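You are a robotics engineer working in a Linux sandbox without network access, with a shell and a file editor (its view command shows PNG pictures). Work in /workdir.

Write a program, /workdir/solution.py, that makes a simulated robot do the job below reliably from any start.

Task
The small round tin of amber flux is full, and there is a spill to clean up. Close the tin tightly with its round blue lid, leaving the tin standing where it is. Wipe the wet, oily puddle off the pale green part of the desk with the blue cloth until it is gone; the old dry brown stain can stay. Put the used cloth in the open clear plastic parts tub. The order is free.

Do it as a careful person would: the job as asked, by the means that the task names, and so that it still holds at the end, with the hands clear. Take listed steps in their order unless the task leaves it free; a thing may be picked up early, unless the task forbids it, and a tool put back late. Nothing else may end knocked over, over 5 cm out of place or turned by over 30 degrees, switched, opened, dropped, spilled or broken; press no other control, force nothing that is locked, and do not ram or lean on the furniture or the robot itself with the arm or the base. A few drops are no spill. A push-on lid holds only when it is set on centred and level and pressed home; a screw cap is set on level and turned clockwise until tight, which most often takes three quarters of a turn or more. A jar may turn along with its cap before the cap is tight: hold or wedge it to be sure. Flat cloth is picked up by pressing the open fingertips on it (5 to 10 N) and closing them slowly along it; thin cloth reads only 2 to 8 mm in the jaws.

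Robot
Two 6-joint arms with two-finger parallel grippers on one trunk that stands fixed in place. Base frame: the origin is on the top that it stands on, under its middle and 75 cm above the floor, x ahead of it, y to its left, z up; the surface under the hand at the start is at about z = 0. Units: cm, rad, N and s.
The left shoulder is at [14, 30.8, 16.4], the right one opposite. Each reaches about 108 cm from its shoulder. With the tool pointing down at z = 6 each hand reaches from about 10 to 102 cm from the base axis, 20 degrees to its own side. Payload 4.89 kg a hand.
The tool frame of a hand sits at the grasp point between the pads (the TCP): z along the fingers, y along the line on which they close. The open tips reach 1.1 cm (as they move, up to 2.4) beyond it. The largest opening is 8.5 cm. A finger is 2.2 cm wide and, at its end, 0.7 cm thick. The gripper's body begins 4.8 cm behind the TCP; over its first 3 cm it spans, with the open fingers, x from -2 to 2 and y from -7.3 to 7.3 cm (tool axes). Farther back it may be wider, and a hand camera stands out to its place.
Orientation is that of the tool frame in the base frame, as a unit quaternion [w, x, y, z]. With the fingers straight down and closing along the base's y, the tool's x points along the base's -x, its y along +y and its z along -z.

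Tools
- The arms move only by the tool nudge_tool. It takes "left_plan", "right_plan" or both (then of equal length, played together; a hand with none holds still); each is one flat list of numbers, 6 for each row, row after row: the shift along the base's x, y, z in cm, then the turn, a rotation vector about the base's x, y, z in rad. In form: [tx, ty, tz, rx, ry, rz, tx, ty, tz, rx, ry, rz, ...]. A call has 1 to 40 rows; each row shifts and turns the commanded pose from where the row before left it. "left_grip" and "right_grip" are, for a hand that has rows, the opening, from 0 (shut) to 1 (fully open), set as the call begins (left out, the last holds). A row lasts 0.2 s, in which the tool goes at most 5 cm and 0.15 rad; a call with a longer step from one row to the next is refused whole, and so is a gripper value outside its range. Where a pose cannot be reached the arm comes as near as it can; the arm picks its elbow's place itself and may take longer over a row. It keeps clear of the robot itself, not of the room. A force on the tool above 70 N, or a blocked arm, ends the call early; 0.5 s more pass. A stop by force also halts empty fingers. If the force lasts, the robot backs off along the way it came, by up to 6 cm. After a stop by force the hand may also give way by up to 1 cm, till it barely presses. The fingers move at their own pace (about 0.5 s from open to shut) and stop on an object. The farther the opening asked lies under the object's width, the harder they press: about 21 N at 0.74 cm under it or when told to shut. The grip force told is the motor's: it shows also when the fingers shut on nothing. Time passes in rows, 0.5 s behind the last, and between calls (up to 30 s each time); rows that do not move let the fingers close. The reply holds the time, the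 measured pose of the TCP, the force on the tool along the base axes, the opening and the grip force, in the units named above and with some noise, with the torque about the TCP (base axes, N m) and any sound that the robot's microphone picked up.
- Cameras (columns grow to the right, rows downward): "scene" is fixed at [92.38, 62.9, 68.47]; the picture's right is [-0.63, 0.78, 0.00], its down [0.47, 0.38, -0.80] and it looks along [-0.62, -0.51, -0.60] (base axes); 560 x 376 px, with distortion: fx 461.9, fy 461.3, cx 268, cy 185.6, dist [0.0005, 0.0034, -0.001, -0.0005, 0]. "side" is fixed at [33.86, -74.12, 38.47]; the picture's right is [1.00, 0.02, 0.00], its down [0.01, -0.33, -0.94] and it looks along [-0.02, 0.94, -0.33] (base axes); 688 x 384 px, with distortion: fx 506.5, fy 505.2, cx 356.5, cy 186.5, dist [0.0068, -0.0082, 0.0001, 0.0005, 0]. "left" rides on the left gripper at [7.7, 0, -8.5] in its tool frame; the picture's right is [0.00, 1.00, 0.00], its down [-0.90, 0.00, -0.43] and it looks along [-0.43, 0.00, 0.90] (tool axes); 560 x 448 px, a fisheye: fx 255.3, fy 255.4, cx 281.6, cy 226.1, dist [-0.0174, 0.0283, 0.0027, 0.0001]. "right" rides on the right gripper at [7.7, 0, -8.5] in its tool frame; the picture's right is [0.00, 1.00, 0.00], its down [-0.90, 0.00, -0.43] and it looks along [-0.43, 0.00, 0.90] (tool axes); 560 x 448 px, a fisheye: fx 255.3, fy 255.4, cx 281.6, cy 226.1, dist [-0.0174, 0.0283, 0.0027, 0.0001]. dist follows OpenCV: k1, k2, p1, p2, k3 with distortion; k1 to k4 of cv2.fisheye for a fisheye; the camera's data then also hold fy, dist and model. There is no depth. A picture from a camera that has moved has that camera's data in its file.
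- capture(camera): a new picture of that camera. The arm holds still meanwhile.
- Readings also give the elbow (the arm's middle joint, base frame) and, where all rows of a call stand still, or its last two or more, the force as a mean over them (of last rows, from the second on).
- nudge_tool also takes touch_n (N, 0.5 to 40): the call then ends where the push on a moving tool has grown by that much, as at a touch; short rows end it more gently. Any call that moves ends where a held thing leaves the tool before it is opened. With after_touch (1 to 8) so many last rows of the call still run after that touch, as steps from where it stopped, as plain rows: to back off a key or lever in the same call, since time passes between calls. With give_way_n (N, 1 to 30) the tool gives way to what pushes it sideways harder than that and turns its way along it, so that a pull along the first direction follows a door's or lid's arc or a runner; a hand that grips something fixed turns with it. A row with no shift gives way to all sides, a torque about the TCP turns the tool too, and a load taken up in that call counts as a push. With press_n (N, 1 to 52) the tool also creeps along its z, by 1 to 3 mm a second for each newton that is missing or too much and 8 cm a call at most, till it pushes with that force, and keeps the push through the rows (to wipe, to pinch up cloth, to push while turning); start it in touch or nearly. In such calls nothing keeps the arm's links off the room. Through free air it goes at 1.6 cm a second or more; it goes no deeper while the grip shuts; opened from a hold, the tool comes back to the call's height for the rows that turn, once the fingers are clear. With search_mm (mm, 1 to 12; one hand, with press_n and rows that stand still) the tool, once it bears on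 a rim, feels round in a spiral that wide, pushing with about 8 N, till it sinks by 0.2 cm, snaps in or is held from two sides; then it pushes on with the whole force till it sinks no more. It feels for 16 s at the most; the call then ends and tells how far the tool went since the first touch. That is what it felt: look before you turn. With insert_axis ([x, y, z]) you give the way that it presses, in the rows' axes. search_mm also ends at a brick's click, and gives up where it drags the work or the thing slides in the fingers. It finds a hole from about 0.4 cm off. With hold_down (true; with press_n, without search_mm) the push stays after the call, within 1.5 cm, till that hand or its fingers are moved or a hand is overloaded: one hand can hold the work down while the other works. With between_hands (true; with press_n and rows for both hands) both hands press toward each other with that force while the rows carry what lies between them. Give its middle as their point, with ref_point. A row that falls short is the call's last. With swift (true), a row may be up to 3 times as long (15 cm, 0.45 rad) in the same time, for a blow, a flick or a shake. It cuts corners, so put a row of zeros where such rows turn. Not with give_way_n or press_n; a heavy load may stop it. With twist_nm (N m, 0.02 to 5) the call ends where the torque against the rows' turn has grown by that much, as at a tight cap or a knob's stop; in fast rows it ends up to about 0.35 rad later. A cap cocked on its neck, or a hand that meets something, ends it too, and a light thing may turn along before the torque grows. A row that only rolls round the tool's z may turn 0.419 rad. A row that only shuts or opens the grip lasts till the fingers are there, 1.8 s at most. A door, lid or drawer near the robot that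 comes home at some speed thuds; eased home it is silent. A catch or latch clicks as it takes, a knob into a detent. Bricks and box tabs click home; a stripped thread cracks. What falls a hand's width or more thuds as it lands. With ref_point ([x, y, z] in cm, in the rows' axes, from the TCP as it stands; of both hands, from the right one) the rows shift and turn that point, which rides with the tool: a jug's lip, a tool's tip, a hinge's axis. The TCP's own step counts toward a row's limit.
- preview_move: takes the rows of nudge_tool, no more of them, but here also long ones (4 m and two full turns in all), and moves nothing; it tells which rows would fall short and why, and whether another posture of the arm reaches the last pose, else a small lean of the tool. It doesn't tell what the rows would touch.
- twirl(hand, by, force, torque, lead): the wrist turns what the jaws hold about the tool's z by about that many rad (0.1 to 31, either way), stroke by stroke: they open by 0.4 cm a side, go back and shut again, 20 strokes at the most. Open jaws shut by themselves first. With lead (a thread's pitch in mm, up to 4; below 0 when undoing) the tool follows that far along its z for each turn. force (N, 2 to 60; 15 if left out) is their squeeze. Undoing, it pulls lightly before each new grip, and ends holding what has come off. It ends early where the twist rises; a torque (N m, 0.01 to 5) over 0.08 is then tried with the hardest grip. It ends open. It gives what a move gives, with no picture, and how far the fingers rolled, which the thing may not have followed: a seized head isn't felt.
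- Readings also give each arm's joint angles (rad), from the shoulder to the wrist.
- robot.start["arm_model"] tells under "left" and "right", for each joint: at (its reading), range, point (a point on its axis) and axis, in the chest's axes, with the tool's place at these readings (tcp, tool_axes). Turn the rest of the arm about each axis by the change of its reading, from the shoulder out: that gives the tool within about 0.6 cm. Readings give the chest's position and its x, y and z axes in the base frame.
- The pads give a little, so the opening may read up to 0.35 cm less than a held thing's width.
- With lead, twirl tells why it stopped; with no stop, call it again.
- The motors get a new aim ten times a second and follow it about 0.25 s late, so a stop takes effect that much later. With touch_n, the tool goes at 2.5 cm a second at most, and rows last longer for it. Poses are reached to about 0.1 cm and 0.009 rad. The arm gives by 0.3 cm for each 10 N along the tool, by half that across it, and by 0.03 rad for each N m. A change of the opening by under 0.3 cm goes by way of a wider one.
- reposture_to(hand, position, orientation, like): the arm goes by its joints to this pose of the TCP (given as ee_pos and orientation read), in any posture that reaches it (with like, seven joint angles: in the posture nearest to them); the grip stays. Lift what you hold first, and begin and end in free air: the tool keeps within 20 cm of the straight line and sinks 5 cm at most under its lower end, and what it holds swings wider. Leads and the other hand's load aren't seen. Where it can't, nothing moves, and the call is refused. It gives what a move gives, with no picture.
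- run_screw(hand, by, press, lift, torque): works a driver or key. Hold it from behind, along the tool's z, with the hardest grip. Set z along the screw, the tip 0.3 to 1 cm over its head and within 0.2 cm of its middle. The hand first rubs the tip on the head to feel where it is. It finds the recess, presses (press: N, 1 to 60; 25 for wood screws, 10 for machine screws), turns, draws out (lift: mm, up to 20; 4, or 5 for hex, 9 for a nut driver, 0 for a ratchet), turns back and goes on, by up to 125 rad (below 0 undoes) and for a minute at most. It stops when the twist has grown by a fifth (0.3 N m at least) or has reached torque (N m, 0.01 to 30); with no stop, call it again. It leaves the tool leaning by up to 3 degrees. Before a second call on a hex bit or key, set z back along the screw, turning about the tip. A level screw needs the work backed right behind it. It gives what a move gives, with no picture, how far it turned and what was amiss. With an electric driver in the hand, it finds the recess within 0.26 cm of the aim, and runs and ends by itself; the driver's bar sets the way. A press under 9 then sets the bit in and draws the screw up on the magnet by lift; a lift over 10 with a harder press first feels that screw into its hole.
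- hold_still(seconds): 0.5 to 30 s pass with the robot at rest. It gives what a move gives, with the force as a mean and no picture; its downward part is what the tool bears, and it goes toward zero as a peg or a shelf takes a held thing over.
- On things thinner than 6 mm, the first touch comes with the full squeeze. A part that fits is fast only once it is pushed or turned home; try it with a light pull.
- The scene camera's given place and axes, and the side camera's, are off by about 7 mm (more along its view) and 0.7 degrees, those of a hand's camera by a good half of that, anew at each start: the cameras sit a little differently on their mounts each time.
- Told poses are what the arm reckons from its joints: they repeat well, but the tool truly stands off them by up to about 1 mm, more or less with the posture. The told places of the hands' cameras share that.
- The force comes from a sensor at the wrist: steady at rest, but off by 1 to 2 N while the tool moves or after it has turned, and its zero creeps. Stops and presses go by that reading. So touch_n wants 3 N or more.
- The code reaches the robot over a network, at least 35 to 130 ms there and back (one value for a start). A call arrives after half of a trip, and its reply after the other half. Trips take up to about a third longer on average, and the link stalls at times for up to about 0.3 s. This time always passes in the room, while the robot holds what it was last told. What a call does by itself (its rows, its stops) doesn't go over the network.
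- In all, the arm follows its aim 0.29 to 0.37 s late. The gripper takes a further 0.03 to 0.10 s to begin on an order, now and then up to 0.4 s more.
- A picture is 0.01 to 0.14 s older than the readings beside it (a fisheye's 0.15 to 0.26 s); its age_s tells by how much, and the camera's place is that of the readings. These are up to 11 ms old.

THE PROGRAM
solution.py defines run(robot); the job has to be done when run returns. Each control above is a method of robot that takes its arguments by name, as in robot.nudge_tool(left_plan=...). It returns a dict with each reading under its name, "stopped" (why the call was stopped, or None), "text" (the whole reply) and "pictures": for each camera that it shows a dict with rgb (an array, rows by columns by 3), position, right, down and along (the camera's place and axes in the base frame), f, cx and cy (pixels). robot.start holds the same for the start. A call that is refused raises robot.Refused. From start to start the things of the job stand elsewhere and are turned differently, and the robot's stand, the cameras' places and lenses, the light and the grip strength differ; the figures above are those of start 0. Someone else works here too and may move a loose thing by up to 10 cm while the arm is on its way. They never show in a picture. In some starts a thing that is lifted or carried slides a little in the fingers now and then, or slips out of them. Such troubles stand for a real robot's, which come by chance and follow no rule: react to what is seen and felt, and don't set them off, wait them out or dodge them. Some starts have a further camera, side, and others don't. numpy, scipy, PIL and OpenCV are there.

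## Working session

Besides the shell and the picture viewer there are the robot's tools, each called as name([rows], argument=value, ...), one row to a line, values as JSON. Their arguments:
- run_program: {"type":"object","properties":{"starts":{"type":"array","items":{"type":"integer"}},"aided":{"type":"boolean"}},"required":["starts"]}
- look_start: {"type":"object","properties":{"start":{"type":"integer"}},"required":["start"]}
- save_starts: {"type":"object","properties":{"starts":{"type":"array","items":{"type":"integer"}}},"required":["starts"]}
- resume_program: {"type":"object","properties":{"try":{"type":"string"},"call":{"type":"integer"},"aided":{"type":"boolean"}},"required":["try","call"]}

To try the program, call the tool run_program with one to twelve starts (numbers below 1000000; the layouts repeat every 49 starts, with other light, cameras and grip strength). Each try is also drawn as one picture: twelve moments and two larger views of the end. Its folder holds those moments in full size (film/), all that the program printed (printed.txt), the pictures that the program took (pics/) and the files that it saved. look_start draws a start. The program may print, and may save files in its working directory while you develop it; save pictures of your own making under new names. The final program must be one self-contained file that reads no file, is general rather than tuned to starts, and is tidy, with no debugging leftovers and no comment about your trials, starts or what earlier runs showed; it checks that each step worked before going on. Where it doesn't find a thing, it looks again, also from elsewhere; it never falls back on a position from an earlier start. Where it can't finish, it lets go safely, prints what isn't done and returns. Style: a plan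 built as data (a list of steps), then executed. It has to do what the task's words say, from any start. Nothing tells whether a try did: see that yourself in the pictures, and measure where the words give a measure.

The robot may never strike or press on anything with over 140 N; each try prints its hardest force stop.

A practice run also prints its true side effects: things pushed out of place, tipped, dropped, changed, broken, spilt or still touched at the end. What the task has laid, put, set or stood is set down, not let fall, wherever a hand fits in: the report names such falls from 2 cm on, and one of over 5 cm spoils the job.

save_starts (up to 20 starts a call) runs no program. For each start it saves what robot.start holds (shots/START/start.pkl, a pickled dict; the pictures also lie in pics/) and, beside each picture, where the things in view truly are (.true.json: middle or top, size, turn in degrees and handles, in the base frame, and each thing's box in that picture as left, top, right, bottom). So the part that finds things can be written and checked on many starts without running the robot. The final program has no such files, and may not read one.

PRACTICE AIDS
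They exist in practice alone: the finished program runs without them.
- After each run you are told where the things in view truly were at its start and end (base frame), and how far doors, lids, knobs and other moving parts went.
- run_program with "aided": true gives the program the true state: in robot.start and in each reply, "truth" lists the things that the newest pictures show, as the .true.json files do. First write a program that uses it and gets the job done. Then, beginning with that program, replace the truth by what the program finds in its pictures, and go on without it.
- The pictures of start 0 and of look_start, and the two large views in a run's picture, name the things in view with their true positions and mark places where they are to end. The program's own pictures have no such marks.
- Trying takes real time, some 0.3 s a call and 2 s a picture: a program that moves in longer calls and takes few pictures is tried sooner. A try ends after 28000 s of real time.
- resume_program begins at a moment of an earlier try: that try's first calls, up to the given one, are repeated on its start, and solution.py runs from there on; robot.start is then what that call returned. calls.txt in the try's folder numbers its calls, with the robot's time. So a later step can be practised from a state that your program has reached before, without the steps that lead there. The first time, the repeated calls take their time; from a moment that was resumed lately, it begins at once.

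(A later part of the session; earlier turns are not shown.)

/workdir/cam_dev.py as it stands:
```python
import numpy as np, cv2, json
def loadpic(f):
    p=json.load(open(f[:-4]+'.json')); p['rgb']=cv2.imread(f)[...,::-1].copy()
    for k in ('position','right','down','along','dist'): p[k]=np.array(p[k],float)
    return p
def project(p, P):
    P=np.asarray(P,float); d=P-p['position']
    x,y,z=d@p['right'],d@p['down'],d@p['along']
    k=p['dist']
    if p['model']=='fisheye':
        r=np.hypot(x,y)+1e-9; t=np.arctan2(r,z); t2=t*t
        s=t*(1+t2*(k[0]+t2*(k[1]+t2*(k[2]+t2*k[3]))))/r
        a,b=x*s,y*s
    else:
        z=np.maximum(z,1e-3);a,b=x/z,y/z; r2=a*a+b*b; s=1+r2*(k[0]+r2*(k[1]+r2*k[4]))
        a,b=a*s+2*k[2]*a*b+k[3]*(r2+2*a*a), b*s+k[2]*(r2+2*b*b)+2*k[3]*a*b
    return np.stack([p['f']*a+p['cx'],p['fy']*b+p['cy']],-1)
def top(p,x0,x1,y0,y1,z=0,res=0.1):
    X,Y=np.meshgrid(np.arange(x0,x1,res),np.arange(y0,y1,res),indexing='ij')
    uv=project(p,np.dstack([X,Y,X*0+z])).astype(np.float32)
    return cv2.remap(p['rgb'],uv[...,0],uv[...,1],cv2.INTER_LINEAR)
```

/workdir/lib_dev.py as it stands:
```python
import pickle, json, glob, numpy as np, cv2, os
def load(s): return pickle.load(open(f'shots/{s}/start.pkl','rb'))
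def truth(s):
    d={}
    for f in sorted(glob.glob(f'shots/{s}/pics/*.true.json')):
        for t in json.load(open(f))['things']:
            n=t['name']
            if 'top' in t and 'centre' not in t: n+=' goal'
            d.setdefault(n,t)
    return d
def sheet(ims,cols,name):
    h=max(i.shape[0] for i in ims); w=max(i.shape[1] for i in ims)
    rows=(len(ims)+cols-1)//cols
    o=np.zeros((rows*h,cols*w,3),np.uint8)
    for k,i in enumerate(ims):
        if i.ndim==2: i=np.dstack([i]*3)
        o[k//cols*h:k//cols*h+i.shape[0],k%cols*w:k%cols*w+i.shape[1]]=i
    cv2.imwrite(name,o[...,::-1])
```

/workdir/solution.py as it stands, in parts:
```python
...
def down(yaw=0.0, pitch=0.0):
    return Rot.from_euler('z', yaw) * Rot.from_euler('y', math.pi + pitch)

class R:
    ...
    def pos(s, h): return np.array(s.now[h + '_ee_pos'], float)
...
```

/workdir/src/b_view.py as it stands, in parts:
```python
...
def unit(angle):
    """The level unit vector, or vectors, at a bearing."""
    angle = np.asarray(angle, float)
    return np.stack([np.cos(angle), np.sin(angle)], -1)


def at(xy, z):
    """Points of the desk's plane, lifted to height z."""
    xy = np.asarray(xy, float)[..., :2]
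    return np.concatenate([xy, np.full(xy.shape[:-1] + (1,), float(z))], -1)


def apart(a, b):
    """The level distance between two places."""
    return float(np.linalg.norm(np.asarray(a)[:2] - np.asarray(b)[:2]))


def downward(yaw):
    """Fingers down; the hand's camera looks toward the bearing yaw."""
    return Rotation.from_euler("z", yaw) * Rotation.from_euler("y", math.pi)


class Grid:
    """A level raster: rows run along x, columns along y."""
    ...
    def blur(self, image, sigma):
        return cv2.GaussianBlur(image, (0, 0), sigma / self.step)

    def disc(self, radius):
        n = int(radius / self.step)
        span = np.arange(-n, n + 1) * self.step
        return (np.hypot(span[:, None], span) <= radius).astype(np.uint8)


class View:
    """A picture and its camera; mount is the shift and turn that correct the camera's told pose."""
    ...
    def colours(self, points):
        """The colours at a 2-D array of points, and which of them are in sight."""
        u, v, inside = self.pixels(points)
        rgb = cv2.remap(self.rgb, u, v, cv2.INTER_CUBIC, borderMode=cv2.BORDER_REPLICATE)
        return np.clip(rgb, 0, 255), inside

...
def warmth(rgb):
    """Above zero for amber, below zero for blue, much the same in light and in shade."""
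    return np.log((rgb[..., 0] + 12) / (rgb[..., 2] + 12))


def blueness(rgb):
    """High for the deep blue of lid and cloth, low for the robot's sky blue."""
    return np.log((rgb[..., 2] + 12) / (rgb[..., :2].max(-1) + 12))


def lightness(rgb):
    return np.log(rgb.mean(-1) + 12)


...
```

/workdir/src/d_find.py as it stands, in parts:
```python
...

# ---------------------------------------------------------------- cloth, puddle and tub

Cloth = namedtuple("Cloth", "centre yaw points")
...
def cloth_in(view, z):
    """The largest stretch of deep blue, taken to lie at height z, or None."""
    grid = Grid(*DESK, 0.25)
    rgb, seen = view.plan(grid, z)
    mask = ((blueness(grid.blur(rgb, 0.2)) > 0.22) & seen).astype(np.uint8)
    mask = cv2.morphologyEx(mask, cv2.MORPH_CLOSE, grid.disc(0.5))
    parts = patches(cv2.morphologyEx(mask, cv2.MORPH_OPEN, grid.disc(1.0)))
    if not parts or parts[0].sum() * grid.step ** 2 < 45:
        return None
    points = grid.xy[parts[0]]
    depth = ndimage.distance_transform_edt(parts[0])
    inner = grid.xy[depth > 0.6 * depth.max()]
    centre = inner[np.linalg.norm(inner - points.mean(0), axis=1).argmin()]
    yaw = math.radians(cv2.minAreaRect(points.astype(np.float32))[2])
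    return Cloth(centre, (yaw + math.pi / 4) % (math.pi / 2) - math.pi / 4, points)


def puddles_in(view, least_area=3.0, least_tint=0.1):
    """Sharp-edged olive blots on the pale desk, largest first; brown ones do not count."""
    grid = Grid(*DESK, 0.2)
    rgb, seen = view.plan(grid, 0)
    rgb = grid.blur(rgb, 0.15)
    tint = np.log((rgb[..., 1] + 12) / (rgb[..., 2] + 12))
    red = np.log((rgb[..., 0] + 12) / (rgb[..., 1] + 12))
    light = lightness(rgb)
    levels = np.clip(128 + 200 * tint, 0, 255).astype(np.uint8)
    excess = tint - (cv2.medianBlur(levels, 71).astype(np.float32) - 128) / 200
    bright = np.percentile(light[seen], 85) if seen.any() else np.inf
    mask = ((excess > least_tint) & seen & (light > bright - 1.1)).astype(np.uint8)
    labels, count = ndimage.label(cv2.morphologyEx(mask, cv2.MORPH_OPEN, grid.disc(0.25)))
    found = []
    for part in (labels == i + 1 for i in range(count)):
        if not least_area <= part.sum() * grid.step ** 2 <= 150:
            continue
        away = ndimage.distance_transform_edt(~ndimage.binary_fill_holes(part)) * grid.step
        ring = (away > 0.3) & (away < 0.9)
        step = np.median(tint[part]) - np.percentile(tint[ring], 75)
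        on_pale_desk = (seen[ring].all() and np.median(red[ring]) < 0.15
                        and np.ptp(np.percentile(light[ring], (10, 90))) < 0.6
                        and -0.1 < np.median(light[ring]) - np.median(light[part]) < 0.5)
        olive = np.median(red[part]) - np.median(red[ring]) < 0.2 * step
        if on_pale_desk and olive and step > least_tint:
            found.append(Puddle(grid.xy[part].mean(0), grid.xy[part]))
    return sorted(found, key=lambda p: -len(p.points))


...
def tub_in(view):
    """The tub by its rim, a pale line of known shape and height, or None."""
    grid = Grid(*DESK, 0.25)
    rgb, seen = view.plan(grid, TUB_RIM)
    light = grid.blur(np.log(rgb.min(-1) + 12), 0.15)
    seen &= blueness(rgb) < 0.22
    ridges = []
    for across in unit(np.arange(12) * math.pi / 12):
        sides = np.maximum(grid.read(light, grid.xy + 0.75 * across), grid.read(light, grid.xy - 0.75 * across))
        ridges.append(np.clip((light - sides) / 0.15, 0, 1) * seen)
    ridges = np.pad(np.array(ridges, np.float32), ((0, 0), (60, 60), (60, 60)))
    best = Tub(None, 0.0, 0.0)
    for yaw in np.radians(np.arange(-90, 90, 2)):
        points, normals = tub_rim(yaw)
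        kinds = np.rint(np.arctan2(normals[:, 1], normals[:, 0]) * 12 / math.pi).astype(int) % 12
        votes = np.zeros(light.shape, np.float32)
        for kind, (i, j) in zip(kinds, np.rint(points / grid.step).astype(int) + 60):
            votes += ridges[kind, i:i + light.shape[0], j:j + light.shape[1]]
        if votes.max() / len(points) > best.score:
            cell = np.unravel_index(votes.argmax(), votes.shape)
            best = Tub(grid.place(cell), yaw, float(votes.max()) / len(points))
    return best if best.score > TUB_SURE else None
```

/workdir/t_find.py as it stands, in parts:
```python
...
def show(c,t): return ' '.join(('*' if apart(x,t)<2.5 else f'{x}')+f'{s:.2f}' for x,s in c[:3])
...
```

```bash
cd /workdir && cp -r src src_old && cat > src/a_head.py <<'E'
"""Close the flux tin, wipe up the puddle and put the cloth in the parts tub.

Lengths are in cm, angles in rad, forces in N, places in the base frame.
The list PLAN, near the end, holds the jobs and their steps; run() executes it.
"""
import math
from collections import namedtuple

import cv2
import numpy as np
from scipy import ndimage
from scipy.optimize import least_squares
from scipy.spatial.transform import Rotation

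# The things. A disc is a round coloured face: its height on the desk, and +1 for amber or -1 for blue.
Disc = namedtuple("Disc", "name radius height sign")
FLUX = Disc("tin", 2.25, 1.66, 1)
LABEL = Disc("lid", 2.19, 0.7, -1)
LID_RADIUS, TIN_HEIGHT, CLOSED_HEIGHT = 2.55, 1.7, 1.9
TUB_SIZE, TUB_CORNER, TUB_RIM = (21.6, 12.3), 2.0, 6.6

# Where things are looked for, and the places from which the hands survey that area.
DESK = ((4.0, -40.0), (68.0, 72.0))
STATIONS = ((47, 20), (47, -8), (47, 45), (32, 6), (20, 14), (58, 15))

# The robot.
CAMERA_BACK, CAMERA_UP = 7.7, 8.5        # of a hand's camera from the grasp point
MOUNT_SPREAD = (0.4, 0.4, 0.7, 0.007, 0.007, 0.007)
ARM_OFFSET = 13.3                        # of the hand from the plane in which its arm bends
SHOULDER_LENGTH, SHOULDER_RADIUS = 20.0, 6.0
RIGHT_REST = (62.0, -36.0)
HIGH, LOW = 26.0, 7.5                    # heights of the grasp point for surveying and for close work
AROUND_LID, ON_LID = 0.78, 0.3           # openings


class Setback(Exception):
    """The check of a step has failed."""
E
python3 - <<'E'
s=open('/workdir/src/b_view.py').read()
print(len(s))
E
cat > src/c_disc.py <<'E'


# ---------------------------------------------------------------- seeing tin and lid

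Outline = namedtuple("Outline", "view place radius rays")


class Spot:
    """A disc at one place: its outlines in a hand's pictures, and how the fingers best come at it."""

    def __init__(self, disc, place):
        self.disc, self.place = disc, np.array(place, float)
        self.outlines, self.yaw, self.run_up = [], 0.0, 0.0


def trace(view, disc, centre, reach):
    """Points where the disc's colour ends, on spokes from a guessed centre."""
    spokes = unit(np.linspace(0, 2 * math.pi, 96, endpoint=False))
    radii = np.arange(disc.radius - reach - 0.2, disc.radius + reach + 0.2, 0.02)
    rgb, _ = view.colours(centre + at(spokes[:, None] * radii[:, None], 0))
    colour = disc.sign * (rgb[..., 0] - rgb[..., 2])
    fall = -ndimage.gaussian_filter1d(colour, 2.5, axis=1, order=1, mode="nearest")
    rows, k = np.arange(len(spokes)), 10 + fall[:, 10:-10].argmax(1)
    before, peak, after = fall[rows, k - 1], fall[rows, k], fall[rows, k + 1]
    shift = np.clip((after - before) / np.maximum(2 * (2 * peak - before - after), 1e-6), -1, 1)
    edge = spokes * (radii[k] + 0.02 * shift)[:, None]
    return edge[(peak > 0.9) & (disc.sign * warmth(rgb[rows, k - 10]) > 0.25)]


def fit_circle(points, radius):
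    """A circle of about this radius through most of the points, and which of them lie on it."""
    def misses(q):
        return np.r_[np.linalg.norm(points - q[:2], axis=1) - q[2], 0.15 * (q[2] - radius)]
    q = np.array([0, 0, radius], float)
    for scale in (0.2, 0.04):
        q = least_squares(misses, q, loss="cauchy", f_scale=scale).x
    return q[:2], q[2], np.abs(misses(q)[:-1]) < 0.08


def outline(view, disc, guess):
    """The outline of the flux or of the lid's label close to a guessed point, or None."""
    centre = np.array(guess, float)
    for reach in (0.9, 0.5, 0.25):
        edge = trace(view, disc, centre, reach)
        if len(edge) < 20:
            return None
        middle, radius, close = fit_circle(edge, disc.radius)
        points = centre + at(edge[close], 0)
        centre = centre + at(middle, 0)
    if close.sum() < 65 or abs(radius / disc.radius - 1) > 0.11:
        return None
    return Outline(view, centre, radius, view.rays(points))


def circle(seen, mount, z):
    """The centre and radius that an outline has at height z."""
    origin, axes = seen.view.pose(mount)
    rays = seen.rays @ axes.T
    points = rays[:, :2] * ((z - origin[2]) / rays[:, 2:])
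    x, y, rest = np.linalg.lstsq(np.c_[2 * points, np.ones(len(points))], (points ** 2).sum(1), rcond=None)[0]
    return np.array([origin[0] + x, origin[1] + y, math.sqrt(rest + x * x + y * y)])


def calibrate(spots):
    """The camera's mount error and the spots' places that fit all outlines best, and the worst miss."""
    usual = np.array([(spot.disc.height, spot.disc.radius) for spot in spots])

    def misses(q):
        return np.array([circle(seen, q[:6], z) - (x, y, radius)
                         for spot, (x, y, z, radius) in zip(spots, q[6:].reshape(-1, 4))
                         for seen in spot.outlines])

    def cost(q):
        odd = q[6:].reshape(-1, 4)[:, 2:] - usual
        return np.r_[(misses(q) / (0.02, 0.02, 0.04)).ravel(), q[:6] / MOUNT_SPREAD,
                     np.arcsinh(odd[:, 0] / 0.06), odd[:, 1] / 0.05]

    start = np.concatenate([np.zeros(6)] + [np.r_[spot.place, spot.disc.radius] for spot in spots])
    q = least_squares(cost, start, x_scale="jac").x
    return q[:6], q[6:].reshape(-1, 4)[:, :3], float(np.abs(misses(q)).max())


def disc_hints(view, disc, z=None):
    """Places where a round spot of the disc's colour and size shows, each with a score."""
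    grid = Grid(*DESK, 0.25)
    core = grid.disc(1.6).astype(np.float32)
    core /= core.sum()
    rgb, seen = view.plan(grid, disc.height if z is None else z)
    hue = warmth(rgb) if disc.sign > 0 else 2 * blueness(rgb)
    smooth = grid.blur(hue, 0.3)
    around = np.sort([np.roll(smooth, tuple(np.rint(step / grid.step).astype(int)), (0, 1))
                      for step in 3.2 * unit(np.arange(12) * math.pi / 6)], axis=0)
    score = cv2.filter2D(hue, -1, core) - around[-3]
    if disc.sign > 0:  # flux is smooth, brass wool is not
        light = lightness(rgb)
        score -= 9 * cv2.filter2D(np.abs(light - grid.blur(light, 0.4)), -1, core)
    score[cv2.erode(seen.astype(np.uint8), grid.disc(1.8)) == 0] = 0
    peaks = (score == ndimage.maximum_filter(score, 15)) & (score > 0.2)
    return [(grid.place(cell), float(score[tuple(cell)])) for cell in np.argwhere(peaks)]


def disc_in(view, disc, near):
    """The disc's outline within a hand's breadth of a point, lying on the desk or on something, or None."""
    for z in (near[2], disc.height, disc.height + 3):
        hints = sorted(disc_hints(view, disc, z), key=lambda hint: -hint[1])
        for xy in [xy for xy, _ in hints if apart(xy, near) < 14] + [near]:
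            seen = outline(view, disc, at(xy, z))
            if seen:
                return seen
    return None


def clutter(views, spot):
    """Maps of what stands beside a disc and of what reaches above it.

    A point in space is taken only if it looks dark or edged in all the views.
    """
    grid = Grid.around(spot.place, 8, 0.1)
    foot = spot.place[2] - spot.disc.height
    levels = foot + np.arange(0.6, 4.7, 0.4)
    taken = np.ones((len(levels),) + grid.xy.shape[:2], np.float32)
    for view in views:
        def miss(points, z):
            rays = points - view.origin
            return np.linalg.norm((view.origin - spot.place)[:2]
                                  + rays[..., :2] * ((z - view.origin[2]) / rays[..., 2:]), axis=-1)
        for layer, z in zip(taken, levels):
            points = at(grid.xy, z)
            rgb, seen = view.colours(points)
            light = grid.blur(lightness(rgb), 0.07)
            slope = np.hypot(*np.gradient(light, grid.step))
            busy = np.clip(np.maximum(slope - 0.6, 3 * (np.percentile(light[seen], 70) - light - 0.8)), 0, 1)
            top = miss(points, spot.place[2])
            itself = np.minimum(top, miss(points, foot)) < LID_RADIUS + 0.15
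            if spot.disc is FLUX:
                bare = top < FLUX.radius - 0.2
                busy = np.where(bare, np.clip(slope - 0.6, 0, 1), busy)
                itself &= ~bare
            busy = cv2.dilate(np.where(itself, 0, busy).astype(np.float32), grid.disc(0.1))
            np.minimum(layer, np.where(seen, busy, 1), out=layer)
    return grid, taken.max(0), taken[levels > spot.place[2] + 0.8].max(0)


def approaches(views, spot):
    """Pairs of a yaw and a level run-up along it, those that keep clearest of other things first."""
    grid, beside, above = clutter(views, spot)

    def nearness(gap):
        return np.exp(-np.maximum(gap, 0) / 0.3) * grid.step ** 2

    def cost(option):
        yaw, run_up = option
        offset = grid.xy - spot.place[:2]
        along, across = offset @ unit(yaw), np.abs(offset @ unit(yaw + math.pi / 2))
        fingers = np.hypot(np.maximum(np.abs(along - run_up / 2) - abs(run_up) / 2 - 1.1, 0),
                           np.maximum(np.abs(across - 3.3) - 0.9, 0))
        presser = np.hypot(np.maximum(np.abs(along) - 1.1, 0), np.maximum(np.abs(across - 1.65) - 0.4, 0))
        lid = np.hypot(along - run_up, across) - LID_RADIUS
        return ((beside * nearness(fingers)).sum() + (above * (nearness(lid) + nearness(presser))).sum()
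                + 0.03 * abs(yaw) + 0.02 * abs(run_up))

    run_ups = (0.0, -3.0, 3.0) if spot.disc is FLUX else (0.0,)
    return sorted(((yaw, run_up) for yaw in np.radians(np.arange(-90, 91, 15)) for run_up in run_ups), key=cost)
E
python3 - <<'E'
s=open('/workdir/src/d_find.py').read()
i=s.index('# ---------------------------------------------------------------- cloth')
s='\n\n'+s[i:].replace('cloth, puddle and tub','seeing cloth, puddle and tub').replace('least_tint=0.1','least_tint=0.06').replace('best.score > TUB_SURE','best.score > 0.48')
s=s.replace('''    yaw = math.radians(cv2.minAreaRect(points.astype(np.float32))[2])
    return Cloth(centre, (yaw + math.pi / 4) % (math.pi / 2) - math.pi / 4, points)''','''    _, (length, breadth), degrees = cv2.minAreaRect(points.astype(np.float32))
    yaw = math.radians(degrees) + (math.pi / 2 if breadth > length else 0)
    period = math.pi if max(length, breadth) > 1.3 * min(length, breadth) else math.pi / 2
    return Cloth(centre, (yaw + period / 2) % period - period / 2, points)''')
s+='''

def within_tub(tub, points):
    """How far the points lie inside the tub's rim."""
    offset = np.abs((points - tub.centre) @ np.array([unit(tub.yaw), unit(tub.yaw + math.pi / 2)]).T)
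    return (np.array(TUB_SIZE) / 2 - offset).min(-1)
'''
open('/workdir/src/d_find.py','w').write(s)
E
cat > src/e_hand.py <<'E'


# ---------------------------------------------------------------- moving

STILL = np.zeros(6)


class Hand:
    """One arm, which works with its fingers pointing down."""

    def __init__(self, robot, side):
        self.robot, self.side = robot, side
        self.base = np.array(robot.start["arm_model"][side]["point"][0][:2], float)
        self.mount, self.spots = np.zeros(6), []
        self.read(robot.start)

    def read(self, reply):
        w, x, y, z = reply[f"{self.side}_orientation"]
        self.turn = Rotation.from_quat([x, y, z, w])
        self.yaw = bearing(self.turn.apply([-1, 0, 0]))
        self.pos = np.array(reply[f"{self.side}_ee_pos"], float)
        self.width = float(reply[f"{self.side}_width"])

    def plan(self, rows):
        return {f"{self.side}_plan": [float(value) for row in rows for value in row]}

    def nudge(self, rows, grip=None, **how):
        """Plays rows until they end or are stopped, and returns the last reply."""
        if grip is not None:
            how[f"{self.side}_grip"] = float(grip)
        for first in range(0, len(rows), 40):
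            reply = self.robot.nudge_tool(**self.plan(rows[first:first + 40]), **how)
            self.read(reply)
            if reply["stopped"]:
                break
        return reply

    def rows(self, poses, pace, swivel=0.14):
        """Rows that lead straight from pose to pose, each given as x, y, z and yaw."""
        upright = (downward(self.yaw) * self.turn.inv()).as_rotvec()
        rows, last = [np.r_[0, 0, 0, np.clip(upright, -0.08, 0.08)]], np.r_[self.pos, self.yaw]
        for pose in poses:
            step, last = pose - last, pose
            count = max(1, math.ceil(np.linalg.norm(step[:3]) / pace), math.ceil(abs(step[3]) / swivel))
            rows += [np.r_[step[:3], 0, 0, step[3]] / count] * count
        return rows

    def route(self, xy, z, yaw, over):
        """Poses that lead up to a height, round the arm's base to a place, and down."""
        start, end = np.r_[self.pos[:2], max(self.pos[2], over), self.yaw], np.r_[xy[:2], max(z, over), yaw]
        ends = np.array([start[:2], end[:2]]) - self.base
        bearings, radii = [bearing(e) for e in ends], np.linalg.norm(ends, axis=1)
        poses = []
        for share in np.linspace(0, 1, 2 + int(abs(bearings[1] - bearings[0]) / 0.7)):
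            place = self.base + np.interp(share, (0, 1), radii) * unit(np.interp(share, (0, 1), bearings))
            poses.append(np.r_[place, (start + share * (end - start))[2:]])
        return poses + [np.r_[xy[:2], z, yaw]]

    def reaches(self, xy, z, yaw, over=LOW):
        """Whether the hand can get there, with its camera clear of the robot's pole."""
        if np.linalg.norm(xy[:2] - CAMERA_BACK * unit(yaw)) < 10:
            return False
        rows = self.rows(self.route(xy, z, yaw, over), 100, 3)
        return "fall short" not in self.robot.preview_move(**self.plan(rows))["text"]

    def go(self, xy, z, yaw=None, over=LOW, grip=None, pace=4.0):
        """Travels to a place, not lower than over on the way, and comes to rest there."""
        xy, yaw = np.asarray(xy, float), self.yaw if yaw is None else yaw
        reply = self.nudge(self.rows(self.route(xy, z, yaw, over), pace) + [STILL] * 3, grip)
        if reply["stopped"] or np.linalg.norm(self.pos - at(xy, z)) > 1.0:
            raise Setback(f"the {self.side} hand did not arrive: {reply['stopped'] or 'out of reach'}")

    def rise(self, z, pace=2.0):
        self.go(self.pos, max(z, self.pos[2]), over=0, pace=pace)

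    def feel(self, xy, z, pace=0.3):
        """Creeps straight to a point, and tells whether it touched something on the way."""
        reply = self.nudge(self.rows([np.r_[xy[:2], z, self.yaw]], pace) + [STILL], touch_n=4)
        if reply["stopped"] and "left the tool" in reply["stopped"]:
            raise Setback(f"what the {self.side} hand held slipped out")
        return bool(reply["stopped"])

    def press(self, force, rows=6, grip=None):
        """Presses down where it stands, and tells whether a snap was heard."""
        return "snap" in self.nudge([STILL] * rows, grip, press_n=force)["text"]

    def open_to(self, grip):
        self.nudge([STILL] * 4, grip)

    def look(self):
        return View(self.robot.capture(camera=self.side)["pictures"][self.side], self.mount)


class Bench:
    """The two hands, and what is known of the things."""

    def __init__(self, robot):
        self.robot = robot
        self.left, self.right = Hand(robot, "left"), Hand(robot, "right")
        self.hand = self.left
        self.views = [View(picture) for picture in robot.start["pictures"].values()]
        self.tin = self.lid = self.lid_home = self.grasp = None
        self.cloth = self.puddle = self.tub = None
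        self.snapped = self.has_cloth = False
        self.failed_yaws = []

    def shoulder_gap(self, swing, xy):
        """The level gap from a place to the left shoulder, with that arm swung to a bearing."""
        offset = np.asarray(xy)[:2] - self.left.base
        return math.hypot(max(offset @ unit(swing - math.pi / 2) - SHOULDER_LENGTH, 0),
                          max(abs(offset @ unit(swing)) - SHOULDER_RADIUS, 0))

    def use(self, *places):
        """Chooses the hand that suits the places, moves the other arm aside and returns the hand."""
        if all(apart(xy, self.left.base) > 30 for xy in places):
            self.hand, other, rest = self.left, self.right, np.array(RIGHT_REST)
        else:
            swing = next((s for s in np.radians(np.arange(50, 116, 2))
                          if all(self.shoulder_gap(s, xy) > 8.5 for xy in places)), math.radians(116))
            rest = self.left.base + 44 * unit(swing) + ARM_OFFSET * unit(swing - math.pi / 2)
            self.hand, other = self.right, self.left
        if apart(other.pos, rest) > 1:
            other.go(rest, HIGH + 4, 0.0, over=HIGH)
        return self.hand

    def look_at(self, xy, z=HIGH, yaws=(0.0, 0.7, -0.7, 1.4, -1.4)):
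        """A picture from above a place, at the first yaw that can be reached, or None."""
        xy = np.asarray(xy, float)[:2]
        hand = self.use(xy)
        for yaw in yaws:
            if hand.reaches(xy, z, yaw, z):
                hand.go(xy, z, yaw, over=z)
                self.views = self.views[-7:] + [hand.look()]
                return self.views[-1]
        return None

    def search(self, name, last, hints_in, confirm):
        """Looks where a thing last was, then where pictures hint at it, surveying more as needed."""
        tried = []
        for station in (None,) + STATIONS:
            if station is not None:
                self.look_at(station)
            hints = [hint for view in self.views for hint in hints_in(view)]
            hints.sort(key=lambda hint: -hint[1] - sum(score for xy, score in hints[:] if apart(xy, hint[0]) < 4))
            places = [xy for xy, _ in hints]
            for xy in ([] if last is None else [last]) + places:
                if all(apart(xy, other) > 4 for other in tried):
                    tried.append(xy)
                    found = confirm(xy)
                    if found is not None:
                        return found
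                    if station is None and len(tried) >= 2:
                        break
        raise Setback(f"the {name} was not found")
E
cat > src/f_steps.py <<'E'


# ---------------------------------------------------------------- closing the tin

Grasp = namedtuple("Grasp", "label radius")  # the held lid's label, in the tool frame

# Where the hand stands, along its yaw from a disc, to see it past a held lid, and on the ray of that lid.
PAST_LID, ON_RAY = 2.8, -3.5


def find_disc(bench, disc, last):
    def confirm(xy):
        for yaws in ((0.0, 0.7, -0.7), (-0.9, 0.9)):
            view = bench.look_at(xy, 20, yaws)
            seen = view and disc_in(view, disc, at(xy, disc.height))
            if seen:
                return Spot(disc, seen.place)
        return None

    def hints_in(view):
        return [hint for hint in disc_hints(view, disc) if hint[0][1] > -15]
    return bench.search(disc.name, last and last.place, hints_in, confirm)


def find_tin(bench):
    bench.tin = find_disc(bench, FLUX, bench.tin)


def find_lid(bench):
    bench.lid = find_disc(bench, LABEL, bench.lid)


def stand_over(hand, spot, yaw, ahead, z=LOW):
    hand.go(spot.place[:2] + ahead * unit(yaw), z + max(spot.place[2] - FLUX.height, 0), yaw, pace=2.5)


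def add_outline(hand, spot):
    """Adds the disc's outline from a new picture, calibrates with it, and tells whether it showed."""
    seen = disc_in(hand.look(), spot.disc, spot.place)
    if seen is None:
        return False
    if not spot.outlines or apart(seen.place, spot.place) > 2:
        spot.place, spot.outlines = seen.place, []
    spot.outlines.append(seen)
    spots = [other for other in hand.spots if other is not spot] + [spot]
    mount, places, miss = calibrate(spots)
    if miss > 0.15:
        hand.spots = []
        raise Setback(f"the views of the {spot.disc.name} disagree")
    hand.mount, hand.spots = mount, spots
    for each, place in zip(spots, places):
        each.place = place
    return True


def study(hand, spot, shunned=()):
    """Measures a disc from several sides and chooses the yaw and run-up for the fingers."""
    hand.go(spot.place, 14, hand.yaw, over=14, grip=AROUND_LID) if hand.reaches(spot.place, 14, hand.yaw, 14) else None
    for yaw in (0.8, -0.8, 0.0, -1.4, 1.4, 0.4, -0.4):
        if len(spot.outlines) < 3 and hand.reaches(spot.place, 11, yaw, 11):
            stand_over(hand, spot, yaw, 0, 11)
            add_outline(hand, spot)
    if len(spot.outlines) < 2:
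        raise Setback(f"the {spot.disc.name} could not be measured")
    options = approaches([View(seen.view.picture, hand.mount) for seen in spot.outlines], spot)
    for yaw, run_up in options[:12]:
        poses = ((run_up, spot.place[2] + 1.5), (ON_RAY, LOW), (PAST_LID, LOW))
        if not all(hand.reaches(spot.place[:2] + ahead * unit(yaw), z, yaw) for ahead, z in poses):
            continue
        count = len(spot.outlines)
        for ahead in (PAST_LID, ON_RAY):
            stand_over(hand, spot, yaw, ahead)
            if not add_outline(hand, spot):
                break
        else:
            if len(spot.outlines) != count + 2:
                break
            spot.yaw, spot.run_up = yaw, run_up
            return
    raise Setback(f"no clear way to the {spot.disc.name} was found")


def study_tin(bench):
    study(bench.use(bench.tin.place, bench.lid.place), bench.tin)


def study_lid(bench):
    study(bench.hand, bench.lid)


def label_in_hand(hand, view, label):
    """The held lid's label near a point of the tool frame, or None."""
    seen = outline(view, LABEL, hand.pos + hand.turn.apply(label))
    return seen and Grasp(hand.turn.inv().apply(seen.place - hand.pos), seen.radius)


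def grip_lid(bench):
    hand, lid = bench.hand, bench.lid
    foot = lid.place[2] - LABEL.height
    hand.go(lid.place, foot + 4.0, lid.yaw, grip=AROUND_LID)
    seen = outline(hand.look(), LABEL, lid.place)
    if seen is None or apart(seen.place, lid.place) > 0.3:
        raise Setback("the lid has moved")
    if hand.feel(lid.place, foot + (1.2 if foot < 0.6 else 2.15)):
        if hand.pos[2] > foot + 2.2:
            raise Setback("the fingers met something beside the lid")
        hand.go(lid.place, hand.pos[2] + 0.4, over=0)
    hand.open_to(0.0)
    if abs(hand.width - 2 * LID_RADIUS) < 0.4:
        bench.grasp = label_in_hand(hand, hand.look(), hand.turn.inv().apply(lid.place - hand.pos))
    if bench.grasp is None:
        hand.open_to(AROUND_LID)
        raise Setback("the lid is not squarely in the fingers")
    if foot < 0.6 and apart(lid.place, bench.tin.place) > 6:
        bench.lid_home = lid


def set_lid(bench):
    hand, tin = bench.hand, bench.tin
    hand.rise(LOW, pace=1.0)
    stand_over(hand, tin, tin.yaw, PAST_LID)
    view = hand.look()
    held, seen = label_in_hand(hand, view, bench.grasp.label), outline(view, FLUX, tin.place)
    if held is None or np.linalg.norm(held.label - bench.grasp.label) > 0.06:
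        raise Setback("the lid has slid in the fingers")
    moved = seen and (circle(seen, hand.mount, tin.place[2]) - circle(tin.outlines[-2], hand.mount, tin.place[2]))
    if seen is None or np.linalg.norm(moved) > 0.5:
        raise Setback("the tin has moved")
    label = downward(tin.yaw).apply(held.label)
    goal = tin.place[:2] + moved[:2] - label[:2]
    rim = tin.place[2] - FLUX.height + TIN_HEIGHT + LABEL.height - label[2]
    start = goal + tin.run_up * unit(tin.yaw)
    hand.go(start, LOW)
    if hand.feel(start, rim + 0.35, 0.4) or hand.feel(goal, rim + 0.35):
        raise Setback("the lid met something on its way to the tin")
    hand.go(goal, rim + 0.3, over=0)
    if not hand.feel(goal, rim - 0.6, 0.1):
        raise Setback("the lid did not meet the tin")
    bench.snapped = hand.press(16, rows=10)
    hand.open_to(AROUND_LID)
    bench.grasp = None
    hand.rise(hand.pos[2] + 2.5, pace=0.8)


def press_lid(bench):
    hand, tin = bench.hand, bench.tin
    hand.open_to(ON_LID)
    if not hand.feel(tin.place, tin.place[2] + 1.8, 0.2):
        raise Setback("the lid is not on the tin")
    bench.snapped |= hand.press(28, rows=10)
    hand.rise(LOW, pace=0.8)


def check_tin(bench):
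    hand, tin = bench.hand, bench.tin
    hand.open_to(AROUND_LID)
    stand_over(hand, tin, tin.yaw, 0)
    seen = disc_in(hand.look(), LABEL, at(tin.place, tin.place[2] - FLUX.height + CLOSED_HEIGHT))
    if not bench.snapped or seen is None or apart(seen.place, tin.place) > 1.5:
        raise Setback("the lid is not home on the tin")


def lay_lid_down(bench):
    hand, home = bench.hand, bench.lid_home or bench.lid
    hand.go(home.place, LOW, home.yaw, pace=2.5)
    hand.feel(home.place, home.place[2] + 0.6, 0.4)
    hand.open_to(AROUND_LID)
    bench.grasp = None
    hand.rise(LOW)


def free_lid(bench):
    """Leaves the lid lying on the desk and the hand empty."""
    hand = bench.hand
    if bench.grasp is not None and abs(hand.width - 2 * LID_RADIUS) < 0.6:
        lay_lid_down(bench)
    bench.grasp = None
    hand.rise(LOW)
    hand.open_to(AROUND_LID)


# ---------------------------------------------------------------- wiping and putting away

CARRY, ASIDE = 19.0, 20.0  # the height at which the cloth hangs free; how far beside it the camera sees well


def find_puddle(bench):
    if bench.puddle is not None:
        return

    def confirm(xy):
        view = bench.look_at(xy, 16)
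        return view and next((p for p in puddles_in(view) if apart(p.centre, xy) < 5), None)
    bench.puddle = bench.search("puddle", None, lambda view: [(p.centre, 1.0) for p in puddles_in(view)], confirm)


def find_cloth(bench):
    if bench.has_cloth:
        return

    def confirm(xy):
        for _ in range(3):
            view = bench.look_at(xy[:2] + (5, 0), 18)
            cloth = view and cloth_in(view, 0.5)
            if cloth is None or apart(cloth.centre, xy) < 3:
                return cloth
            xy = cloth.centre
        return None

    def hints_in(view):
        cloth = cloth_in(view, 0.5)
        return [(cloth.centre, len(cloth.points))] if cloth else []
    bench.cloth = bench.search("cloth", bench.cloth and bench.cloth.centre, hints_in, confirm)


def pinch_cloth(bench):
    if bench.has_cloth:
        return
    hand, cloth = bench.hand, bench.cloth
    hand.go(cloth.centre, 9, cloth.yaw, over=9, grip=0.8)
    if not hand.feel(cloth.centre, 1.0, 0.45):
        raise Setback("the fingers did not meet the cloth")
    hand.press(7, rows=4)
    for grip in (0.6, 0.4, 0.2, 0.0):
        hand.press(7, rows=3, grip=grip)
    if not 0.15 < hand.width < 3.0:
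        hand.open_to(0.8)
        raise Setback("the cloth was not pinched up")
    bench.has_cloth = True
    hand.rise(CARRY)


def wipe(bench):
    hand, puddle = bench.hand, bench.puddle
    yaw = 0.0
    if bench.tin is not None and apart(bench.tin.place, puddle.centre) < 16:
        yaw = bearing(bench.tin.place[:2] - puddle.centre) % math.pi - math.pi / 2
    hand.go(puddle.centre, 6, yaw, over=CARRY, pace=2.5)
    if not hand.feel(puddle.centre, 1.5, 0.4):
        raise Setback("the cloth did not meet the desk")
    reach = np.linalg.norm(puddle.points - puddle.centre, axis=1).max()
    turns = np.linspace(0, 1, 79)
    spiral = (reach * np.sin(math.pi * turns))[:, None] * unit(turns * 12 * math.pi)
    reply = hand.nudge([np.r_[step, 0, 0, 0, 0] for step in np.diff(spiral, axis=0)], press_n=6)
    if reply["stopped"]:
        raise Setback(f"the wiping was stopped: {reply['stopped']}")
    hand.rise(CARRY)


def check_desk(bench):
    hand, puddle = bench.hand, bench.puddle
    hand.go(puddle.centre + (4, ASIDE), CARRY, 0.0, over=CARRY, pace=2.5)
    left = [p for p in puddles_in(hand.look(), 0.4) if apart(p.centre, puddle.centre) < 8]
    if left:
        bench.puddle = left[0]
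        raise Setback("some of the puddle is left")


def find_tub(bench):
    hand = bench.hand
    for xy in ((47, 8), (47, -8), (40, 20), (55, -20)):
        hand.go(xy, HIGH, 0.0, over=CARRY, pace=2.5)
        bench.tub = tub_in(hand.look())
        if bench.tub:
            return
    raise Setback("the tub was not found")


def stow_cloth(bench):
    hand, tub = bench.hand, bench.tub
    hand.go(tub.centre, 20, tub.yaw, over=HIGH, pace=2.5)
    hand.feel(tub.centre, 8.0, 0.5)
    hand.open_to(0.5)
    bench.has_cloth = False
    hand.rise(20, pace=1.0)


def check_tub(bench):
    view = bench.look_at(bench.tub.centre + (5, 0), 22)
    cloth = view and cloth_in(view, TUB_RIM)
    if cloth is None or (within_tub(bench.tub, cloth.points) > -0.5).mean() < 0.5:
        raise Setback("the cloth does not lie in the tub")


def steady_cloth(bench):
    """Notes whether the cloth is still held, and brings the hand up."""
    hand = bench.hand
    bench.has_cloth &= hand.width > 0.15
    if not bench.has_cloth:
        hand.open_to(0.8)
    hand.rise(CARRY)


# ---------------------------------------------------------------- the plan

Job = namedtuple("Job", "goal steps recovery tries")

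PLAN = [
    Job("close the tin",
        [find_tin, find_lid, study_tin, study_lid, grip_lid, set_lid, press_lid, check_tin], free_lid, 3),
    Job("wipe up the puddle",
        [find_puddle, find_cloth, pinch_cloth, wipe, check_desk], steady_cloth, 3),
    Job("put the cloth in the tub",
        [find_cloth, pinch_cloth, find_tub, stow_cloth, check_tub], steady_cloth, 2),
]


def attempt(bench, steps):
    """Runs steps up to the first that fails, and tells whether all worked."""
    for step in steps:
        try:
            step(bench)
        except (Setback, bench.robot.Refused) as trouble:
            print(f"{step.__name__}: {trouble}")
            return False
    return True


def run(robot):
    bench = Bench(robot)
    for job in PLAN:
        for _ in range(job.tries):
            if attempt(bench, job.steps):
                print(f"done: {job.goal}")
                break
            attempt(bench, [job.recovery])
        else:
            print(f"NOT DONE: {job.goal}")
E
python3 - <<'E'
s=open('/workdir/src/b_view.py').read()
if 'def bearing' not in s:
    s=s.replace('def at(xy, z):','''def bearing(vector):
    return math.atan2(vector[1], vector[0])


def at(xy, z):''')
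open('/workdir/src/b_view.py','w').write(s)
E
cat > src/z_dev.py <<'E'


# ================================================================ development only
import time as _time
_log = open('log.txt', 'w')
def log(*a): print(*a, file=_log, flush=True)
np.set_printoptions(precision=2, suppress=True, linewidth=200)
_T = {}
def _truth(rep):
    for t in rep.get('truth') or []:
        if 'centre' not in t: continue
        n = t['name']
        if n in ('flux tin', 'flux tin lid', 'microfibre cloth', 'clear parts tub', 'cordless soldering iron'):
            new = (t['centre'], t.get('tilt'), t.get('own_corners'), t.get('top_z'))
            if _T.get(n) != new: log('      TRUE', n, *[v for v in new if v is not None])
            _T[n] = new
class _Robot:
    def __init__(s, r): s.r = r; s.start = r.start; s.Refused = r.Refused; s.n = 0; s.p = 0; _truth(r.start)
    def nudge_tool(s, **k):
        rep = s.r.nudge_tool(**k); s.n += 1
        h = 'left' if 'left_plan' in k else 'right'
        ex = [l for l in rep['text'].split('\n') if not l.startswith(('left_', 'right_', 'chest', 'clock', 'left joints', 'right joints', 'stopped'))]
        log(s.n, rep['clock'], h[0], len(k[h + '_plan']) // 6, {a: b for a, b in k.items() if 'plan' not in a} or '', rep[h + '_ee_pos'], 'F', rep[h + '_wrist_force'], 'w', rep[h + '_width'], rep[h + '_grasp_force'], (rep['stopped'] or '')[:70], ex or '')
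        _truth(rep); return rep
    def capture(s, **k):
        rep = s.r.capture(**k); s.n += 1; s.p += 1; log(s.n, 'capture', k['camera'], 'pic', s.p); _truth(rep); return rep
    def preview_move(s, **k):
        rep = s.r.preview_move(**k); s.n += 1
        if 'short' in rep['text']: log(s.n, 'preview', rep['text'][:130])
        return rep
def _wrap(name, show):
    f = globals()[name]
    def g(*a, **k):
        r = f(*a, **k); log('   ', name, show(r, *a)); return r
    globals()[name] = g
_wrap('calibrate', lambda r, s: (r[0][:3], r[1].round(2).tolist(), round(r[2], 3)))
_wrap('label_in_hand', lambda r, *a: r and (r.label.round(3).tolist(), round(r.radius, 3)))
_wrap('approaches', lambda r, *a: [(round(math.degrees(y)), b) for y, b in r[:5]])
_wrap('tub_in', lambda r, *a: r)
_wrap('cloth_in', lambda r, *a: r and (r.centre, round(r.yaw, 2), len(r.points) // 16))
_wrap('puddles_in', lambda r, *a: [(p.centre, len(p.points) / 25) for p in r])
_attempt = attempt
def attempt(bench, steps):
    for s in steps:
        log('==', s.__name__)
        if not _attempt(bench, [s]): log('!! FAILED'); return False
    return True
_run = run
def run(robot):
    if globals().get('_ONLY'): PLAN[:] = [PLAN[i] for i in _ONLY]
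    _run(_Robot(robot))
E
cat > build.sh <<'E'
#!/bin/bash
# build.sh [final | dev "python lines"]
cd /workdir
cat src/a_head.py src/b_view.py src/c_disc.py src/d_find.py src/e_hand.py src/f_steps.py > solution.py
if [ "$1" != final ]; then cat src/z_dev.py >> solution.py; echo "$2" >> solution.py; fi
python3 -m py_compile solution.py && python3 -m pyflakes solution.py 2>/dev/null; wc -l solution.py
E
chmod +x build.sh; ./build.sh dev
```

```text
4828
964 solution.py
```

```bash
cd /workdir && cat > t_pud2.py <<'E'
from lib_dev import *
from cam_dev import loadpic
for f in ('a_head','b_view','c_disc','d_find'): exec(open(f'src/{f}.py').read())
np.set_printoptions(precision=1,suppress=True,linewidth=200)
for s in range(30):
    t=truth(s); sh=(np.array(t['microfibre cloth']['centre'])-[45.7,45.2,.3])[:2]; c=sh+[43.9,25.5]
    P=list(load(s)['pictures'].items())+[('v',loadpic(f)) for f in sorted(glob.glob(f'runs/005_start{s}/pics/*right.png'))[1:10]]
    print(s,' '.join(k[:2]+':'+','.join(('*' if apart(p.centre,c)<4 else str(p.centre-sh))+str(len(p.points)//25) for p in puddles_in(View(q))) for k,q in P))
E
python3 t_pud2.py
```

```text
0 sc:*20 ri:*19 le:*19 si:*19
1 sc:*20 ri:*19 le:*20 si:*19
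2 sc:*20 ri:*19 le:*19 si:*20
3 sc:*20 ri: le:*13 si:*20 v:*18 v:*16 v: v: v: v: v: v: v:
4 sc:*20,[20.1 12.2]8 ri:*20 le:*19 si:*19
5 sc: ri:*20 le:*19 si:*19 v:*20 v:*21 v: v: v:*21 v: v: v:*21 v:
6 sc:*20 ri:*19 le:*21 si:*20
7 sc:*19 ri:*19 le:*20 si:*20 v:*18 v:*19 v: v:*16 v:*18 v:*16 v: v:*19 v:
8 sc:*18 ri:*20 le:*19 si:*19
9 sc:*20,[31.4 12.7]14 ri:*20 le:*19 si:*18
10 sc:*19 ri:*19 le:*19 si:*22
11 sc:*18 ri:*20 le:*19 si:*19
12 sc:*18 ri:*19 le:*19 si:*19
13 sc:*19 ri:*20 le:*20 si:*20
14 sc:*19 ri:*20 le:*20 si:*20
15 sc:*19 ri:*17 le:*19 si:*19
16 sc:*20 ri:*20 le:*20 si:[44.6 29.8]17
17 sc:*19 ri:*19 le:*19 si:*18
18 sc:*20 ri:*19 le:*19 si:*19
19 sc:*20 ri:*19 le:*19 si:*20
20 sc:*19 ri:*19 le:*19 si:*18
21 sc:*20 ri:*19 le:*20 si:*18
22 sc:*20 ri:*19 le: si:*19 v:*19 v:*19 v: v: v: v: v: v:*18 v:
23 sc:*19 ri:*20 le:*20 si:*19
24 sc:*19 ri:*19 le:*19 si:*20
25 sc:*20 ri:*19 le:*19 si:*20
26 sc:*20 ri:*19 le:*19 si:*19 v:*19 v:*19 v: v: v:*19 v: v: v:*19 v:
27 sc:*25 ri:*25 le:*24 si:*25
28 sc:*19 ri:*20 le:*20 si:*19
29 sc:*19 ri:*20 le:*19 si:*19 v:*20 v:*21 v: v: v: v: v: v:*22 v:
```

run_program(starts=[18], aided=true)

```text
start 18: the program ran to its end; ended at 287 s after 166 calls; force stops 0; side effects: none; picture: runs/010_start18/film.png
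truly, at the start (base frame, cm): flux tin middle [34.7, 17.6, 0.9], turned 64.0 degrees; microfibre cloth middle [45.7, 45.2, 0.3], its own corners [[56.8, 35.2, 0.3], [56.0, 55.6, 0.3], [35.4, 54.8, 0.3], [36.2, 34.4, 0.4]], 100% lying open; clear parts tub top [41.8, -13.9, 1.6], turned 125.0 degrees; white power bank middle [52.9, 6.5, 1.3], turned 34.0 degrees; black plastic cap middle [56.7, -3.7, 0.9], turned 45.0 degrees; black pen middle [45.7, 4.0, 0.8], turned 55.0 degrees; precision screwdriver middle [50.8, -9.4, 0.9], turned 61.0 degrees; spare slide switch middle [47.8, -10.2, 2.0], turned 33.0 degrees; pink plastic hook middle [41.4, -3.8, 0.7], turned -120.0 degrees; clear parts tub middle [41.9, -13.8, 4.1], turned 125.0 degrees; pink pull tab middle [40.3, -9.8, 1.8], turned -144.0 degrees; flux tin lid middle [45.0, 15.0, 0.3], turned 90.0 degrees; patterned trimmer body middle [41.6, -14.1, 2.7], turned -169.0 degrees; trimmer cover middle [54.4, -17.6, 1.0], turned 57.0 degrees; trimmer power button middle [52.9, -20.1, 1.0], slid to -0.0 (shut 0.0, open 0.1); soldering iron button middle [30.4, -1.8, 4.4], slid to -0.0 (shut 0.0, open 0.1)
truly, at the end (base frame, cm): flux tin middle [34.7, 17.6, 0.9], turned 64.0 degrees; microfibre cloth middle [42.4, -12.9, 4.6], its own corners [[49.3, -14.9, 1.9], [46.7, -8.5, 2.3], [35.3, -14.2, 3.5], [38.4, -19.9, 4.4]], 38% lying open; clear parts tub top [41.8, -13.8, 1.6], turned 125.0 degrees; clear parts tub middle [41.8, -13.8, 4.1], turned 125.0 degrees; patterned trimmer body middle [41.6, -14.1, 2.7], turned -169.0 degrees; spare slide switch middle [47.8, -10.2, 2.0], turned 33.0 degrees; black trimmer stand middle [40.5, -19.4, 3.1], turned 125.0 degrees; pink pull tab middle [40.3, -9.8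, 1.8], turned -144.0 degrees; precision screwdriver middle [50.8, -9.4, 0.9], turned 61.0 degrees; wire nippers handle middle [41.4, -19.1, 0.8], turned to 0.0 degrees (shut -10.0, open 0.0); trimmer power button middle [52.9, -20.1, 1.0], slid to -0.0 (shut 0.0, open 0.1); trimmer cover middle [54.4, -17.6, 1.0], turned 57.0 degrees; wire nippers middle [38.9, -19.0, 0.9], turned 116.0 degrees; pink plastic hook middle [41.4, -3.8, 0.7], turned -120.0 degrees; wooden pry stick middle [38.9, -24.9, 1.2], turned 54.0 degrees; trimmer housing middle [49.3, -27.1, 1.0], turned 100.0 degrees
truly, parts that move: trimmer power button slides from 0 (shut) to 1 (open) mm: -0 at the start, -0 to -0 on the way, -0 at the end; soldering iron button slides from 0 (shut) to 1 (open) mm: -0 at the start, -0 to -0 on the way, -0 at the end; vise wing screw turns from 5160 (shut) to -2160 (open) degrees: -0 at the start, -0 to -0 on the way, -0 at the end; vise jaw slides from -9 (shut) to 22 (open) mm: -0 at the start, -0 to -0 on the way, -0 at the end; brass motor cam turns from 0 (shut) to 360 (open) degrees: -0 at the start, -0 to -0 on the way, -0 at the end; curved tweezers leg turns from 0 (shut) to 3 (open) degrees: -0 at the start, -0 to -0 on the way, -0 at the end; cell charger spring contact slides from -1 (shut) to 2 (open) mm: -0.6 at the start, -0.6 to -0.6 on the way, -0.6 at the end; charger button slides from 0 (shut) to 1 (open) mm: -0 at the start, -0 to -0 on the way, -0 at the end
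press_lid: the left hand did not arrive: stopped in row 6 (left hand): the held thing left the tool; the commanded pose is now the measured one
find_tin: the tin was not found
find_tin: the tin was not found
NOT DONE: close the tin
done: wipe up the puddle
done: put the cloth in the tub
```

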